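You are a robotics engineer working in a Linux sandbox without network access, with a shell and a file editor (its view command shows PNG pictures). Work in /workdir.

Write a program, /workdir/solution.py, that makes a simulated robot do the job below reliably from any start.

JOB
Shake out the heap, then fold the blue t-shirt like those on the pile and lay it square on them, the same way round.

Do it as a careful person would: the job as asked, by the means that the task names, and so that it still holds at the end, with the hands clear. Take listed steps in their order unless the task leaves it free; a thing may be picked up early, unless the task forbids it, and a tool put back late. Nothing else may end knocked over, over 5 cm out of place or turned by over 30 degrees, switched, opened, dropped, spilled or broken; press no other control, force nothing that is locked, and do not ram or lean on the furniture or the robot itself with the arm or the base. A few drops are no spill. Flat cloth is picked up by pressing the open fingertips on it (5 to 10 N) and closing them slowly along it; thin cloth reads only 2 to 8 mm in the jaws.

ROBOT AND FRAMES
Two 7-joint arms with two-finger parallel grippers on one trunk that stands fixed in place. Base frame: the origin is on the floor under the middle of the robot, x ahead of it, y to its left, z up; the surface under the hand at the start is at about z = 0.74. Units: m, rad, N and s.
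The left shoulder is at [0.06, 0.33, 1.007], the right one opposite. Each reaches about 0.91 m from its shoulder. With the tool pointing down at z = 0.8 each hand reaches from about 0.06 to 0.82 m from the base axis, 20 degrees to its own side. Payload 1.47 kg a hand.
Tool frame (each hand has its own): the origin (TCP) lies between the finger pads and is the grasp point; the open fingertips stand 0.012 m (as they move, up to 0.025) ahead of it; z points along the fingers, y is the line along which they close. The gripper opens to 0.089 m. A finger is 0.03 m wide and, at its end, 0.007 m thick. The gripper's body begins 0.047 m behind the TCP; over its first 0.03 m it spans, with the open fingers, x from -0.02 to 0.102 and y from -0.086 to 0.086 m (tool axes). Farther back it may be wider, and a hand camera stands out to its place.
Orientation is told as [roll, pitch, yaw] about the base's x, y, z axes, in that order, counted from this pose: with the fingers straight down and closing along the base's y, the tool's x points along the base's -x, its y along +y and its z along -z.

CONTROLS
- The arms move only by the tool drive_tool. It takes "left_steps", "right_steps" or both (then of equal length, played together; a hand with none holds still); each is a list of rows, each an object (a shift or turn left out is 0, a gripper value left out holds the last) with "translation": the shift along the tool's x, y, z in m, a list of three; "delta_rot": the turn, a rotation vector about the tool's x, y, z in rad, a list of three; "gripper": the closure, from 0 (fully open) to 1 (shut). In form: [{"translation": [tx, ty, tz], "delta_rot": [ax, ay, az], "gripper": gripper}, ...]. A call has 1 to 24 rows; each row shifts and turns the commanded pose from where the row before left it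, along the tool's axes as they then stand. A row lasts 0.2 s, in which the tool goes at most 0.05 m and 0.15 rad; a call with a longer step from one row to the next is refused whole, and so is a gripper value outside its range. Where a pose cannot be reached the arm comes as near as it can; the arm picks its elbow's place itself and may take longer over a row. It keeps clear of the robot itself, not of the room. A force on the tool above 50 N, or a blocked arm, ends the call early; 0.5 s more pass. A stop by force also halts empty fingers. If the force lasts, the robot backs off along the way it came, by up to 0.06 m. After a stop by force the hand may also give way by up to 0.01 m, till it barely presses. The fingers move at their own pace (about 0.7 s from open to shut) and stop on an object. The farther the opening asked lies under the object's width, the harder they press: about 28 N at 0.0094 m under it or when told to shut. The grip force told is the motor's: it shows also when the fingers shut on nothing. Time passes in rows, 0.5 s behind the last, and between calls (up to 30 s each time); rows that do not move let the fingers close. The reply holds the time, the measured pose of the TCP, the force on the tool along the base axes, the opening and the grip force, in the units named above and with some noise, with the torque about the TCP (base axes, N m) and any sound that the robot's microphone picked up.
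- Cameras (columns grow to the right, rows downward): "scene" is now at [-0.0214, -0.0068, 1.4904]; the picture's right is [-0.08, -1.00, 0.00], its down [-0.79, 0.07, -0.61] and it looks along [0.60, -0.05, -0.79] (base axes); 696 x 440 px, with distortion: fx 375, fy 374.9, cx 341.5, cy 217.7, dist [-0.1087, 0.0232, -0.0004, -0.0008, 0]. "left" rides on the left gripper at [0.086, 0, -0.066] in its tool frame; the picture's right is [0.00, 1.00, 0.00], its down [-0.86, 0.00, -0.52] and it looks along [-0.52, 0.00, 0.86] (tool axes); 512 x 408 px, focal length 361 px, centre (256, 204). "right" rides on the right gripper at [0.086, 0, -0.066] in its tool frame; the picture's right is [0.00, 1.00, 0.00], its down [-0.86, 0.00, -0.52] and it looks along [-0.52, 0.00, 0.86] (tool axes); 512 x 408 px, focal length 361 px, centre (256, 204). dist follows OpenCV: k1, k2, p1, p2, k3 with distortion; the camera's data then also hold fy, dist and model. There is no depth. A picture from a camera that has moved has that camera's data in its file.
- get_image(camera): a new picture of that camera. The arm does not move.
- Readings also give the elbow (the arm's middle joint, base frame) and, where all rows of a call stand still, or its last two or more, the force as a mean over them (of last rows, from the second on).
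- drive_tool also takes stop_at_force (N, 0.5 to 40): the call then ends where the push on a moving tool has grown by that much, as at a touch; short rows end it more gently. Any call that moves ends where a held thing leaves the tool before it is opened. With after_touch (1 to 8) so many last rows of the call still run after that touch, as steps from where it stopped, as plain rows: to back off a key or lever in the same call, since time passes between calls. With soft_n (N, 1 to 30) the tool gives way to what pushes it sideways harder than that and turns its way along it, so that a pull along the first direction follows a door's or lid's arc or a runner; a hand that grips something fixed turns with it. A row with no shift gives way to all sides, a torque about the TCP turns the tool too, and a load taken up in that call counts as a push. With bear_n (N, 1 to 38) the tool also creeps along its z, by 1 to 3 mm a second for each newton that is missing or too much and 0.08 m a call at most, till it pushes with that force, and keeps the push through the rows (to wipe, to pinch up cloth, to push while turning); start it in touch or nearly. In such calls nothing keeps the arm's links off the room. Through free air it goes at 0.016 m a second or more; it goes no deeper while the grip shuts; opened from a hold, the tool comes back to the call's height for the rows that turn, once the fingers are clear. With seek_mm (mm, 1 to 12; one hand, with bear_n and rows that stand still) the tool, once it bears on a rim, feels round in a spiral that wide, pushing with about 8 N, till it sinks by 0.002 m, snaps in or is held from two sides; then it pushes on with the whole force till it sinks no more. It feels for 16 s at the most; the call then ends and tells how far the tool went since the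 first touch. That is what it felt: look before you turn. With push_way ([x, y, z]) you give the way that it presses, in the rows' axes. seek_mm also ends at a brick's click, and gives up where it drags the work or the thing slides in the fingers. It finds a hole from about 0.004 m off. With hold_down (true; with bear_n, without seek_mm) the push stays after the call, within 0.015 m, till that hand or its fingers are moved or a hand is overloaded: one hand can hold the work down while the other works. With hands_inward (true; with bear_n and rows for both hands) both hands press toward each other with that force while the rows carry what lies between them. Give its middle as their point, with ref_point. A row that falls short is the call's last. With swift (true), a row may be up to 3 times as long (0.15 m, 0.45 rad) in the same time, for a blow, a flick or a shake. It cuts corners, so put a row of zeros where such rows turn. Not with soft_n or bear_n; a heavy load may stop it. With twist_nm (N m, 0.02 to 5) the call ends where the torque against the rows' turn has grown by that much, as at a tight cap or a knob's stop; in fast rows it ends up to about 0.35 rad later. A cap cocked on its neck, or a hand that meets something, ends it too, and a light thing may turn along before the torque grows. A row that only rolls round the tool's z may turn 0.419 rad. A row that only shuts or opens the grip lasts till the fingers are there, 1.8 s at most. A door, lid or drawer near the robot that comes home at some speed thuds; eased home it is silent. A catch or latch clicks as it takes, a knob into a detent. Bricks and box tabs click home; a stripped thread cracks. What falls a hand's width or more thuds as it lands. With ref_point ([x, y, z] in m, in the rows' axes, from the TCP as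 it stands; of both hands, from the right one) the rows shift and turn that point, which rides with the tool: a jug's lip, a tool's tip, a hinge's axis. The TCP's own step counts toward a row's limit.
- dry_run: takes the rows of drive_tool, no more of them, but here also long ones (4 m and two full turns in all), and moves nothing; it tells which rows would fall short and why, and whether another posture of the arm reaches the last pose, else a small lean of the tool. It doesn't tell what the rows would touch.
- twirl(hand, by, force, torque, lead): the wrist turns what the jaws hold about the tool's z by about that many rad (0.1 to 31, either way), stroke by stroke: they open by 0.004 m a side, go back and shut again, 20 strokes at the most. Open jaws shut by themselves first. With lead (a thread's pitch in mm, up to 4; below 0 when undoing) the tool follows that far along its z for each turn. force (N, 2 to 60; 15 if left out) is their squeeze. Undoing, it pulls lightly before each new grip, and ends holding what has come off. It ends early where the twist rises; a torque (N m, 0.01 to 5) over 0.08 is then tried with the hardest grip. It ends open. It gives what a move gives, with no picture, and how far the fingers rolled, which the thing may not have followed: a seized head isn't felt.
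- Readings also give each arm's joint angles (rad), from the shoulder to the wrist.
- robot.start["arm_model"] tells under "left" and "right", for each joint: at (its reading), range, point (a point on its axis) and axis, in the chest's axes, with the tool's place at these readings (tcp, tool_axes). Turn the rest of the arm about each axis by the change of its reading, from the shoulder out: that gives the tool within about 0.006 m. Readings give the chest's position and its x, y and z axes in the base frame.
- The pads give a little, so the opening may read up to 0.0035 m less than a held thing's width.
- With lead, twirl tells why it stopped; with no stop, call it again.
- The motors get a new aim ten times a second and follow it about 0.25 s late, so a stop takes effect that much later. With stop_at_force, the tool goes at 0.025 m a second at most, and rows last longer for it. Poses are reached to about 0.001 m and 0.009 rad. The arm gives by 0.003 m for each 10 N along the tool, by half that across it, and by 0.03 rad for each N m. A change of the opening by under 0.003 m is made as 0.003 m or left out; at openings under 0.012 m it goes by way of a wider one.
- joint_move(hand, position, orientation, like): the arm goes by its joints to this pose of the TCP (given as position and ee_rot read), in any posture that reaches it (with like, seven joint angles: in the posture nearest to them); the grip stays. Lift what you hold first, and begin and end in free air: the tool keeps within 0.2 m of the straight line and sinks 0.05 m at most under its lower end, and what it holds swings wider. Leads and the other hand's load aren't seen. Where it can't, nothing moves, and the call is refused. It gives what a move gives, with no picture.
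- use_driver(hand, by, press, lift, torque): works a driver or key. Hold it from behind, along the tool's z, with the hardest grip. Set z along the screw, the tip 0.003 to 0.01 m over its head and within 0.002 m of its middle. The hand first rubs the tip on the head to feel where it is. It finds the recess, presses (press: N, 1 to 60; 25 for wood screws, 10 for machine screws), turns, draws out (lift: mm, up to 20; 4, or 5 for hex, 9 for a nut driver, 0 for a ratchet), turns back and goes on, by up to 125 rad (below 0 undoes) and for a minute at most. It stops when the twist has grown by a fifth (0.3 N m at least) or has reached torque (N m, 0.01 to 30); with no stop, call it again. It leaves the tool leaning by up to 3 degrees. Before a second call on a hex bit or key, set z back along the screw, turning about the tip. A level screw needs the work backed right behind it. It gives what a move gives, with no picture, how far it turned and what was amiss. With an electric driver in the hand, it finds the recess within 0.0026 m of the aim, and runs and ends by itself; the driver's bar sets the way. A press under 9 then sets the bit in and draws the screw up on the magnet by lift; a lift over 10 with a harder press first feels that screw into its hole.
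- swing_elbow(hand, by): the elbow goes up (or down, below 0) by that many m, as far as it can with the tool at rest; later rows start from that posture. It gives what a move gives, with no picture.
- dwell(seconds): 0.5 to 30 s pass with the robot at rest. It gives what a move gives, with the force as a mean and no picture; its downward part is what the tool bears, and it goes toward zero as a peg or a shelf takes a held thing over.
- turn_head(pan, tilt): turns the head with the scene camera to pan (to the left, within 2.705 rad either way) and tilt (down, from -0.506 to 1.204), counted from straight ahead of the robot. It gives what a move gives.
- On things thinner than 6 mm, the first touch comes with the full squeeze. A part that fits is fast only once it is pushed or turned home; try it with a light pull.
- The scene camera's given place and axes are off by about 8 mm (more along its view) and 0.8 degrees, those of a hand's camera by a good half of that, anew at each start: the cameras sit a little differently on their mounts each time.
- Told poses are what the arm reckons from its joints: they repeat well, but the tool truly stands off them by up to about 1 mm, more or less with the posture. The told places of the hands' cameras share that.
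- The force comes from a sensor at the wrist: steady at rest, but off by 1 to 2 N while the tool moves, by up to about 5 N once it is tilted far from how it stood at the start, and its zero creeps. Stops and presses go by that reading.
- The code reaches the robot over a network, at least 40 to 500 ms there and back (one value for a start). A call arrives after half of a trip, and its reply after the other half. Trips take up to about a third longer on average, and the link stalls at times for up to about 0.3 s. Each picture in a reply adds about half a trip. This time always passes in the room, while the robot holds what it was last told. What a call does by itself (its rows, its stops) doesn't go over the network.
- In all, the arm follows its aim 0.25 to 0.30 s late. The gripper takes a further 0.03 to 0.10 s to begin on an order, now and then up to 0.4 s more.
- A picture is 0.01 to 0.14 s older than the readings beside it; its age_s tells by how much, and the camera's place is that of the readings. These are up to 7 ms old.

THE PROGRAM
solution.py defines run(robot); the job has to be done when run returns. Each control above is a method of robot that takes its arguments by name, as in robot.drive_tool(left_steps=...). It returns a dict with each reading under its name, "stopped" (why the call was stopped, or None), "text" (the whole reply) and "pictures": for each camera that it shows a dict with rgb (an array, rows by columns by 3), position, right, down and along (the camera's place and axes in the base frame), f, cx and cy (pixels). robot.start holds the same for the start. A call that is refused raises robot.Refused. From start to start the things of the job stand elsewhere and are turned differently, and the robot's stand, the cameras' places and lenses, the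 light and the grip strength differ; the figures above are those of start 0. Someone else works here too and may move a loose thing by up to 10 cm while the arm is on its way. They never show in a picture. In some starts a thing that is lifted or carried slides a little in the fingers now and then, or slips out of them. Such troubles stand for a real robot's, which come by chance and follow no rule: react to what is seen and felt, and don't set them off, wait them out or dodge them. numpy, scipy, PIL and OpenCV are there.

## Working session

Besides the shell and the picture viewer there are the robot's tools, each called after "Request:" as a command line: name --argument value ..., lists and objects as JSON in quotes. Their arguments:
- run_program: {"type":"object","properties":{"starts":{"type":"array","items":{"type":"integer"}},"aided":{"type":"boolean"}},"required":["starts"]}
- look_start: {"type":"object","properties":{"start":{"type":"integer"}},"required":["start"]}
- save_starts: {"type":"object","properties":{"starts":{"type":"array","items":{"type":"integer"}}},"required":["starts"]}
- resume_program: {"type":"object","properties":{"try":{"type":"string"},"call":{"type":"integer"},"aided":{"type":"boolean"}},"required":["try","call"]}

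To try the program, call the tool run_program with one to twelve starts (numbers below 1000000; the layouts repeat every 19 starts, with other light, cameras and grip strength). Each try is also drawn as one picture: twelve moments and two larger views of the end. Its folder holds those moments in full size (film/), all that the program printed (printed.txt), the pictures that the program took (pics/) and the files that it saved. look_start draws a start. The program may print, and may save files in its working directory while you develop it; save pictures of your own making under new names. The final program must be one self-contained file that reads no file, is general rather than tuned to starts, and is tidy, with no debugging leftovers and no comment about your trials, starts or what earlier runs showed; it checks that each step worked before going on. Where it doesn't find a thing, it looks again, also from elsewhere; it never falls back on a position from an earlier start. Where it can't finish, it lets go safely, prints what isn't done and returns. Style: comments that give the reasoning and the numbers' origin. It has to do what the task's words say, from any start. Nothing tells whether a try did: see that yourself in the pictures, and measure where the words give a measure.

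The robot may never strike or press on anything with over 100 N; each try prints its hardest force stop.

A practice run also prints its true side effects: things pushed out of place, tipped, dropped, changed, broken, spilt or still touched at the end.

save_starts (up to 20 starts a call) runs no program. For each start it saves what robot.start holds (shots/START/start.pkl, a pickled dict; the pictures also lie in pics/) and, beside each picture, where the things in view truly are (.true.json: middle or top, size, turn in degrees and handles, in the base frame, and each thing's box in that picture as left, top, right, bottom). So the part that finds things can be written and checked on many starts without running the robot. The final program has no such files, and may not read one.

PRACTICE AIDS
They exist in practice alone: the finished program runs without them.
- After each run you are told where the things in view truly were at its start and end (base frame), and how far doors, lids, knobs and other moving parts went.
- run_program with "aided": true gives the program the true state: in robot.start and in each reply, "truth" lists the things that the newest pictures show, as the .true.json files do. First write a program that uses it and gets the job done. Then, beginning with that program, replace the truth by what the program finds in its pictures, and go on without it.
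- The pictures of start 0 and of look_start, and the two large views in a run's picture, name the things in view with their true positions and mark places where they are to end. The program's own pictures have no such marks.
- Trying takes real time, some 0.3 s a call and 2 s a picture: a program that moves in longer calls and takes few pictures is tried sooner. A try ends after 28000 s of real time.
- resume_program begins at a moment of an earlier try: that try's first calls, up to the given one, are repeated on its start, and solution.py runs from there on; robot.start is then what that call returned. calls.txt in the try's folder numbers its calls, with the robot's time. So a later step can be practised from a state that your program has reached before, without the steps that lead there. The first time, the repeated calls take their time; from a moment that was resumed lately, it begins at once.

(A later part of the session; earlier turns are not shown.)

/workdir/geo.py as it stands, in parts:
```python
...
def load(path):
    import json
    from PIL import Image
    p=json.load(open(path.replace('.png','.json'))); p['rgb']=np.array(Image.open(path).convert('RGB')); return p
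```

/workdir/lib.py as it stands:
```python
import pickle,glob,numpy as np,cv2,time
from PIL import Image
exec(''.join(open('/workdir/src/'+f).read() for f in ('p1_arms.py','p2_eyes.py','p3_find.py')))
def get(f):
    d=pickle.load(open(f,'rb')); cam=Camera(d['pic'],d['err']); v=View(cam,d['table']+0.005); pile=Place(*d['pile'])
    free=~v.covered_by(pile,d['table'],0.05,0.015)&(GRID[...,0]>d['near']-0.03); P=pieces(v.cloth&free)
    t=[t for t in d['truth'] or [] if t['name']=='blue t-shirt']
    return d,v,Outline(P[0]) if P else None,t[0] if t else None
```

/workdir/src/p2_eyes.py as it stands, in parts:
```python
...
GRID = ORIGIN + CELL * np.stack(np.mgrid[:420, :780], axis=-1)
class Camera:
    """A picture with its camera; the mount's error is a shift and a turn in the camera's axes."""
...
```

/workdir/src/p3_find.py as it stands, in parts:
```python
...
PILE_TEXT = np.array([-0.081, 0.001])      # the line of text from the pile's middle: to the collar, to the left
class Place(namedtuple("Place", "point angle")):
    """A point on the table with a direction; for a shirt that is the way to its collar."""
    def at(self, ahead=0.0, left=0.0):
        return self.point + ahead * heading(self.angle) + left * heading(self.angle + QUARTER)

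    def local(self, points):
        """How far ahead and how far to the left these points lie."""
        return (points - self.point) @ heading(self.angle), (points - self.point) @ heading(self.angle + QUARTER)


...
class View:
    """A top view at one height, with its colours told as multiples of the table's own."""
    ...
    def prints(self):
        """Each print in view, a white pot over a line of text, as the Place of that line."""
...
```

View /workdir/pics/s.png

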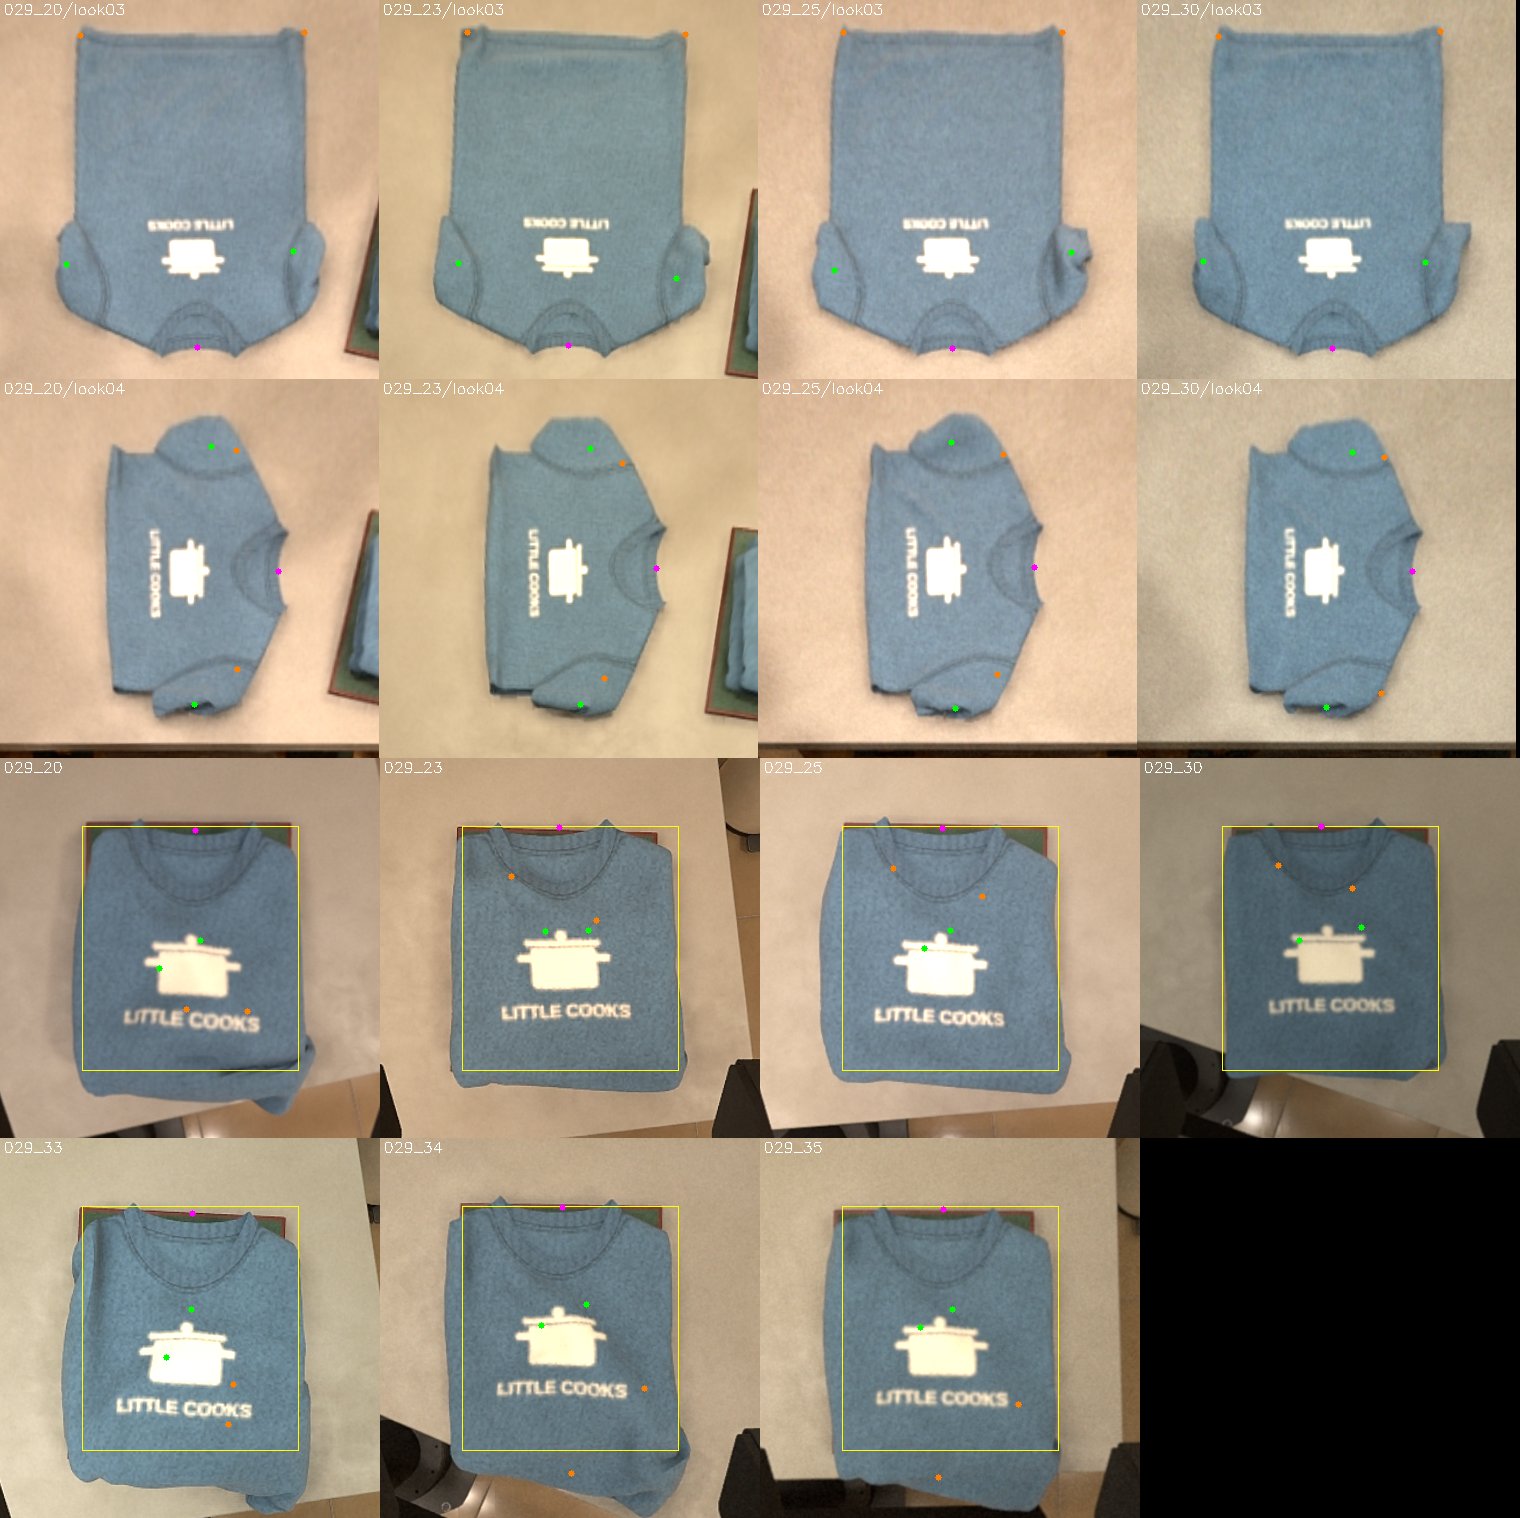

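```bash
cd /workdir; cat > tr.py <<'E'
import sys
exec(open('/workdir/lib.py').read())
for dd in sorted(glob.glob(f'/workdir/runs/{sys.argv[1]}_start*'),key=lambda d:int(d.split('start')[-1])):
    try: d=pickle.load(open(dd+'/'+(sys.argv[2] if len(sys.argv)>2 else 'final0.pkl'),'rb'))
    except Exception: continue
    T=d['truth']; p=[t for t in T if t['name'].startswith('folded') and t['centre'][2]>0.77]; t=[t for t in T if t['name']=='blue t-shirt']
    if not t or t[0]['centre'][2]<0.78: continue
    t=t[0]; P=Place(np.array(p[0]['centre'][:2]),np.radians(p[0]['yaw']+90)) if p else Place(*d['pile'])
    f=lambda q: np.round(1000*np.array(P.local(np.array(q)[...,:2])).T).astype(int).tolist()
    c=sorted(f(t['corners']),key=lambda q:(q[0]>0,q[1]>0))
    print(dd.split('start')[-1],'NR,NL,FR,FL',c,'neck',f(t['neck']),'hem',f(t['own_corners'][:2]),'top',t['top_z'],t['lies_open'],'est',f(d['pile'][0]),round(np.degrees(d['pile'][1]-P.angle),1) if p else '?')
E
python3 tr.py 029; for s in 20 23 25 30 33 34 35; do echo == $s; grep -B16 -m1 FINAL runs/029_start$s/log.txt | grep '   t=' | tail -8 | sed -n '1,1p;4,8p' | cut -c1-175 | sed 's/ tn [-0-9.]*//g'; done 2>&1 | head -30
```

```text
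20 NR,NL,FR,FL [[-160, -96], [-133, 102], [96, -105], [118, 85]] neck [117, -5] hem [[-64, -57], [-61, 3]] top 0.834 0.33 est [0, 0] ?
23 NR,NL,FR,FL [[-139, -118], [-130, 100], [103, -113], [110, 104]] neck [121, 11] hem [[72, 58], [27, -26]] top 0.824 0.34 est [0, 0] ?
25 NR,NL,FR,FL [[-133, -114], [-126, 99], [87, -112], [112, 102]] neck [119, 8] hem [[80, 57], [51, -33]] top 0.829 0.33 est [0, 0] ?
30 NR,NL,FR,FL [[-122, -107], [-131, 100], [106, -105], [112, 106]] neck [122, 9] hem [[83, 52], [59, -23]] top 0.834 0.31 est [0, 0] ?
33 NR,NL,FR,FL [[-185, -108], [-132, 111], [92, -106], [112, 86]] neck [114, -2] hem [[-57, -44], [-97, -39]] top 0.826 0.35 est [0, 0] ?
34 NR,NL,FR,FL [[-187, -113], [-139, 98], [99, -107], [104, 111]] neck [120, 7] hem [[-60, -75], [-145, -2]] top 0.824 0.38 est [0, 0] ?
35 NR,NL,FR,FL [[-174, -120], [-145, 102], [97, -107], [105, 108]] neck [119, 6] hem [[-77, -69], [-150, 12]] top 0.82 0.38 est [0, 0] ?
== 20
   t=158.1/1259 | l [0.631, 0.117, 0.743] ln 0.00 e 2 F [0.5, 0.2, 3.7] w 39.9 | r [0.634, -0.096, 0.743] ln 0.00 e 2 F [0.3, 0.2, 0.1] w 39.5
   t=164.8/1339 | l [0.421, -0.028, 1.17] ln 0.00 e 2 F [0.7, -0.5, -0.7] w 4.9 | r [0.559, -0.196, 1.171] ln 0.00 e 2 F [-0.4, 0.8, 0.3] w 2.3
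   t=170.1/1394 | l [0.295, -0.492, 0.94] ln 0.76 e 2 F [0.5, -0.2, -1.5] w 4.9 | r [0.506, -0.538, 0.94] ln 0.30 e 1 F [-0.5, 0.0, 0.5] w 2.3
   t=174.1/1441 | l [0.35, -0.232, 0.815] ln 0.70 e 1 F [0.3, -0.3, -1.0] w 4.9 | r [0.561, -0.279, 0.817] ln 0.05 e 2 F [-0.9, 0.0, 0.1] w 2.3
   t=175.3/1455 | l [0.35, -0.232, 0.815] ln 0.70 e 1 F [-0.2, 0.1, -1.1] w 29.6 | r [0.561, -0.279, 0.817] ln 0.05 e 2 F [-0.3, 0.0, 0.1] w 30.4
   t=178.3/1466 | l [0.306, -0.147, 0.979] ln 0.70 e 1 F [0.1, -0.1, -1.0] w 29.6 | r [0.559, -0.286, 1.015] ln 0.05 e 0 F [-0.1, 0.1, 0.2] w 30.4
== 23
   t=180.3/1513 | l [0.634, 0.115, 0.743] ln 0.01 e 4 F [-1.1, 0.6, 8.2] w 40.3 | r [0.631, -0.096, 0.742] ln 0.00 e 2 F [0.6, 0.6, 2.3] w 39.6
   t=188.2/1605 | l [0.405, -0.033, 1.165] ln 0.01 e 6 F [-0.6, 0.1, -0.2] w 7.3 | r [0.545, -0.19, 1.169] ln 0.00 e 2 F [0.2, 0.2, -0.3] w 4.0
   t=195.3/1666 | l [0.296, -0.503, 0.93] ln 0.83 e 10 F [0.1, -0.3, -0.2] w 6.9 | r [0.505, -0.528, 0.941] ln 0.30 e 2 F [-0.2, -0.1, -0.4] w 4.0
   t=199.6/1706 | l [0.325, -0.239, 0.809] ln 0.69 e 6 F [-0.1, -0.1, 0.2] w 6.9 | r [0.534, -0.265, 0.814] ln 0.05 e 2 F [-0.1, -0.1, -0.1] w 4.0
   t=201.1/1719 | l [0.325, -0.239, 0.809] ln 0.69 e 6 F [-0.3, 0.3, 0.1] w 29.7 | r [0.534, -0.265, 0.815] ln 0.05 e 2 F [0.1, 0.1, -0.3] w 30.0
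   t=204.4/1728 | l [0.285, -0.153, 0.973] ln 0.69 e 7 F [-0.4, 0.1, 0.0] w 29.7 | r [0.534, -0.273, 1.014] ln 0.05 e 2 F [0.3, 0.0, 0.0] w 30.0
== 25
   t=179.6/1330 | l [0.633, 0.116, 0.745] ln 0.00 e 4 F [-0.7, -0.7, 4.3] w 4.4 | r [0.634, -0.092, 0.746] ln 0.01 e 3 F [-0.5, -0.2, 1.4] w 5.3
   t=187.4/1435 | l [0.417, -0.044, 1.169] ln 0.00 e 5 F [0.5, -0.6, -1.8] w 4.0 | r [0.558, -0.203, 1.17] ln 0.00 e 2 F [0.6, 0.1, -2.0] w 5.3
   t=193.5/1519 | l [0.327, -0.534, 0.94] ln 1.24 e 5 F [0.2, -0.4, -0.4] w 3.3 | r [0.532, -0.553, 0.94] ln 0.30 e 1 F [-0.9, 0.1, -0.4] w 4.8
   t=196.9/1565 | l [0.348, -0.27, 0.816] ln 0.70 e 4 F [-0.1, -0.7, -0.2] w 3.3 | r [0.556, -0.29, 0.816] ln 0.05 e 2 F [-0.6, -0.2, -0.3] w 4.8
   t=198.0/1579 | l [0.348, -0.27, 0.815] ln 0.70 e 4 F [-0.3, -0.3, -0.2] w 30.4 | r [0.556, -0.289, 0.816] ln 0.05 e 1 F [-0.3, 0.0, -0.2] w 29.9
   t=200.0/1599 | l [0.307, -0.182, 0.98] ln 0.70 e 4 F [0.0, -0.2, -0.2] w 30.4 | r [0.554, -0.298, 1.016] ln 0.05 e 1 F [-0.3, -0.1, -0.4] w 29.9
== 30
   t=176.4/1333 | l [0.633, 0.118, 0.744] ln 0.01 e 4 F [-0.3, 0.4, 4.6] w 39.8 | r [0.63, -0.086, 0.743] ln 0.01 e 2 F [-0.2, 0.7, 5.2] w 40.2
   t=183.7/1450 | l [0.363, -0.035, 1.169] ln 0.00 e 2 F [-0.6, -0.2, -0.5] w 5.9 | r [0.532, -0.156, 1.17] ln 0.00 e 1 F [-0.8, 0.4, -0.3] w 5.9
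   t=189.9/1524 | l [0.375, -0.511, 0.935] ln 1.23 e 6 F [-0.7, 0.6, -0.5] w 4.7 | r [0.57, -0.446, 0.939] ln 0.30 e 1 F [-0.2, 0.5, 0.1] w 5.1
   t=193.3/1568 | l [0.288, -0.261, 0.813] ln 0.70 e 3 F [-0.4, 0.5, -0.2] w 4.3 | r [0.483, -0.196, 0.814] ln 0.05 e 1 F [-0.1, -0.2, 0.2] w 5.1
   t=194.5/1579 | l [0.289, -0.261, 0.813] ln 0.70 e 3 F [-0.5, 0.0, -0.3] w 29.6 | r [0.483, -0.195, 0.814] ln 0.05 e 2 F [-0.2, 0.1, 0.4] w 30.4
   t=197.5/1590 | l [0.254, -0.171, 0.977] ln 0.70 e 4 F [-0.7, 0.0, -0.3] w 29.6 | r [0.486, -0.202, 1.014] ln 0.05 e 1 F [0.0, 0.5, 0.3] w 30.4
== 33
   t=164.4/1327 | l [0.632, 0.2, 0.745] ln 0.01 e 3 F [0.3, -0.2, 3.5] w 5.2 | r [0.636, -0.012, 0.743] ln 0.00 e 2 F [-0.2, 0.7, 3.3] w 4.4
```

```bash
cd /workdir; python3 tr.py 029 final1.pkl; python3 tr.py 027 final1.pkl; cat > t8.py <<'E'
exec(open('/workdir/lib.py').read())
import sys
rows=[]
for f in sorted(glob.glob('runs/029_start*/look*.pkl')+glob.glob('runs/027_start*/look*.pkl')):
    d=pickle.load(open(f,'rb')); cam=Camera(d['pic'],d['err']); v=View(cam,0.79)
    near=d['near']; 
    # dark cells that lie on the table
    t=View(cam,0.745); board=~t.cloth&(t.colour[...,1]<0.65)&(GRID[...,0]>near+0.005)
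    out=[]
    for line in v.prints():
        P=Place(line.at(*-PILE_TEXT),line.angle); a,l=P.local(GRID)
        out.append((round(P.point[1],2),int((board&(abs(a)<0.17)&(abs(l)<0.15)).sum())))
    print(f[5:].replace('start','').replace('.pkl',''),out) if f[-6:-4] in('00','03','04','05') else 0
E
python3 t8.py | awk '{printf "%s;  ", $0} NR%3==0{print ""}' | sed 's/np.float64//g'
```

```text
25 NR,NL,FR,FL [[-130, -115], [-125, 101], [87, -112], [113, 102]] neck [120, 7] hem [[80, 58], [52, -32]] top 0.829 0.33 est [0, 0] -0.8
30 NR,NL,FR,FL [[-120, -107], [-129, 99], [108, -107], [115, 105]] neck [125, 7] hem [[85, 50], [62, -24]] top 0.834 0.32 est [1, -2] -1.1
34 NR,NL,FR,FL [[-191, -106], [-139, 97], [101, -106], [104, 112]] neck [121, 8] hem [[-59, -76], [-143, -2]] top 0.824 0.37 est [0, 0] ?
5 NR,NL,FR,FL [[-117, -116], [-111, 113], [113, -100], [122, 109]] neck [96, 3] hem [[100, 62], [100, -42]] top 0.827 0.33 est [-2, 0] -1.7
7 NR,NL,FR,FL [[-121, -102], [-128, 99], [114, -101], [120, 108]] neck [86, -7] hem [[119, 59], [100, -24]] top 0.842 0.29 est [0, 2] -0.7
027_0/look00 [((-0.37), 2094)];  027_0/look03 [((-0.37), 2082), ((0.03), 116)];  027_0/look04 [((-0.37), 2085), ((0.01), 86)];  
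027_1/look00 [((-0.35), 1798)];  027_1/look03 [((-0.35), 1817), ((0.06), 0)];  027_1/look04 [((-0.35), 1797), ((0.0), 10)];  
027_11/look00 [((-0.44), 2269)];  027_11/look03 [((-0.44), 2295), ((0.07), 57)];  027_11/look04 [((-0.44), 2299), ((0.07), 62)];  
027_11/look05 [((-0.44), 2289), ((0.07), 60)];  027_13/look00 [((-0.37), 2129)];  027_13/look03 [((-0.37), 2136), ((0.05), 43)];  
027_13/look04 [((-0.37), 2128), ((0.0), 78)];  027_14/look00 [((-0.22), 2029)];  027_14/look03 [((-0.22), 2023), ((0.16), 93)];  
027_14/look04 [((-0.22), 2037), ((0.11), 59)];  027_15/look00 [((-0.38), 2190)];  027_15/look03 [((-0.38), 2193), ((0.09), 48)];  
027_15/look04 [((-0.38), 2203), ((0.05), 129)];  027_15/look05 [((-0.3), 2073), ((0.05), 127)];  027_17/look00 [((-0.19), 2137)];  
027_17/look03 [((-0.19), 2168), ((0.19), 92)];  027_17/look04 [((-0.19), 2150), ((0.19), 78)];  027_17/look05 [((-0.19), 2133), ((0.19), 76)];  
027_2/look00 [((-0.36), 2307)];  027_2/look03 [((-0.36), 2320), ((0.04), 71)];  027_2/look04 [((-0.36), 2304), ((0.04), 67)];  
027_2/look05 [((-0.36), 2317), ((0.04), 69)];  027_4/look00 [((-0.33), 1930)];  027_4/look03 [((-0.33), 1922), ((0.06), 43)];  
027_4/look04 [((-0.33), 1919), ((-0.01), 253)];  027_5/look00 [((-0.43), 2046)];  027_5/look03 [((-0.43), 1853), ((0.04), 18)];  
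027_5/look04 [((-0.43), 1860), ((0.01), 15)];  027_5/look05 [((-0.38), 1986), ((0.01), 18)];  027_6/look00 [((-0.57), 1584)];  
027_6/look03 [((-0.57), 1793), ((0.05), 15)];  027_6/look04 [((-0.57), 1890), ((0.0), 28)];  027_6/look05 [((-0.36), 1983), ((0.0), 22)];  
027_7/look00 [((-0.36), 2174)];  027_7/look03 [((-0.36), 2189), ((0.06), 30)];  027_7/look04 [((-0.36), 2192), ((0.01), 20)];  
027_7/look05 [((-0.3), 2078), ((0.01), 16)];  029_19/look00 [((-0.37), 2091)];  029_19/look03 [((-0.37), 2064), ((0.04), 105)];  
029_19/look04 [((-0.37), 2076), ((0.15), 184)];  029_19/look05 [((-0.37), 2090), ((0.24), 1)];  029_20/look00 [((-0.35), 1816)];  
029_20/look03 [((-0.35), 1802), ((0.03), 0)];  029_20/look04 [((-0.35), 1808), ((-0.03), 35)];  029_21/look00 [((-0.36), 2260)];  
029_21/look03 [((-0.36), 2251), ((0.04), 101)];  029_21/look04 [((-0.36), 2248), ((0.14), 185)];  029_21/look05 [((-0.36), 2255), ((0.22), 30)];  
029_23/look00 [((-0.34), 1903)];  029_23/look03 [((-0.34), 1939), ((0.05), 1)];  029_23/look04 [((-0.34), 1936), ((-0.03), 19)];  
029_25/look00 [((-0.57), 2130)];  029_25/look03 [((-0.57), 1694), ((0.04), 0)];  029_25/look04 [((-0.57), 1829), ((-0.02), 20)];  
029_25/look05 [((-0.37), 1940), ((-0.02), 24)];  029_26/look00 [((-0.36), 2137)];  029_26/look03 [((-0.36), 2120), ((0.04), 131)];  
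029_26/look04 [((-0.36), 2144), ((0.15), 187)];  029_26/look05 [((-0.36), 2145), ((0.25), 30)];  029_30/look00 [((-0.44), 2297)];  
029_30/look03 [((-0.44), 2292), ((0.06), 0)];  029_30/look04 [((-0.44), 2291), ((-0.02), 19)];  029_30/look05 [((-0.31), 2020), ((-0.02), 332)];  
029_31/look00 [((-0.29), 2262)];  029_31/look03 [((-0.29), 2245), ((0.09), 115)];  029_31/look04 [((-0.29), 2248), ((0.2), 74)];  
029_31/look05 [((-0.29), 2259), ((0.28), 61)];  029_33/look00 [((-0.22), 1873)];  029_33/look03 [((-0.23), 1819), ((0.13), 5)];  
029_33/look04 [((-0.23), 1805), ((0.05), 640)];  029_34/look00 [((-0.38), 2135)];  029_34/look03 [((-0.38), 2100), ((0.1), 21)];  
029_34/look04 [((-0.38), 2127), ((-0.0), 36)];  029_34/look05 [((-0.3), 2029), ((-0.0), 294)];  029_35/look00 [((-0.33), 1973)];  
029_35/look03 [((-0.34), 1829), ((0.03), 5)];  029_35/look04 [((-0.34), 1828), ((-0.03), 26)];  029_36/look00 [((-0.19), 2165)];  
029_36/look03 [((-0.19), 2139), ((0.17), 171)];  029_36/look04 [((-0.19), 2168), ((0.17), 174)];  029_36/look05 [((-0.19), 2115), ((0.17), 174)];  
```

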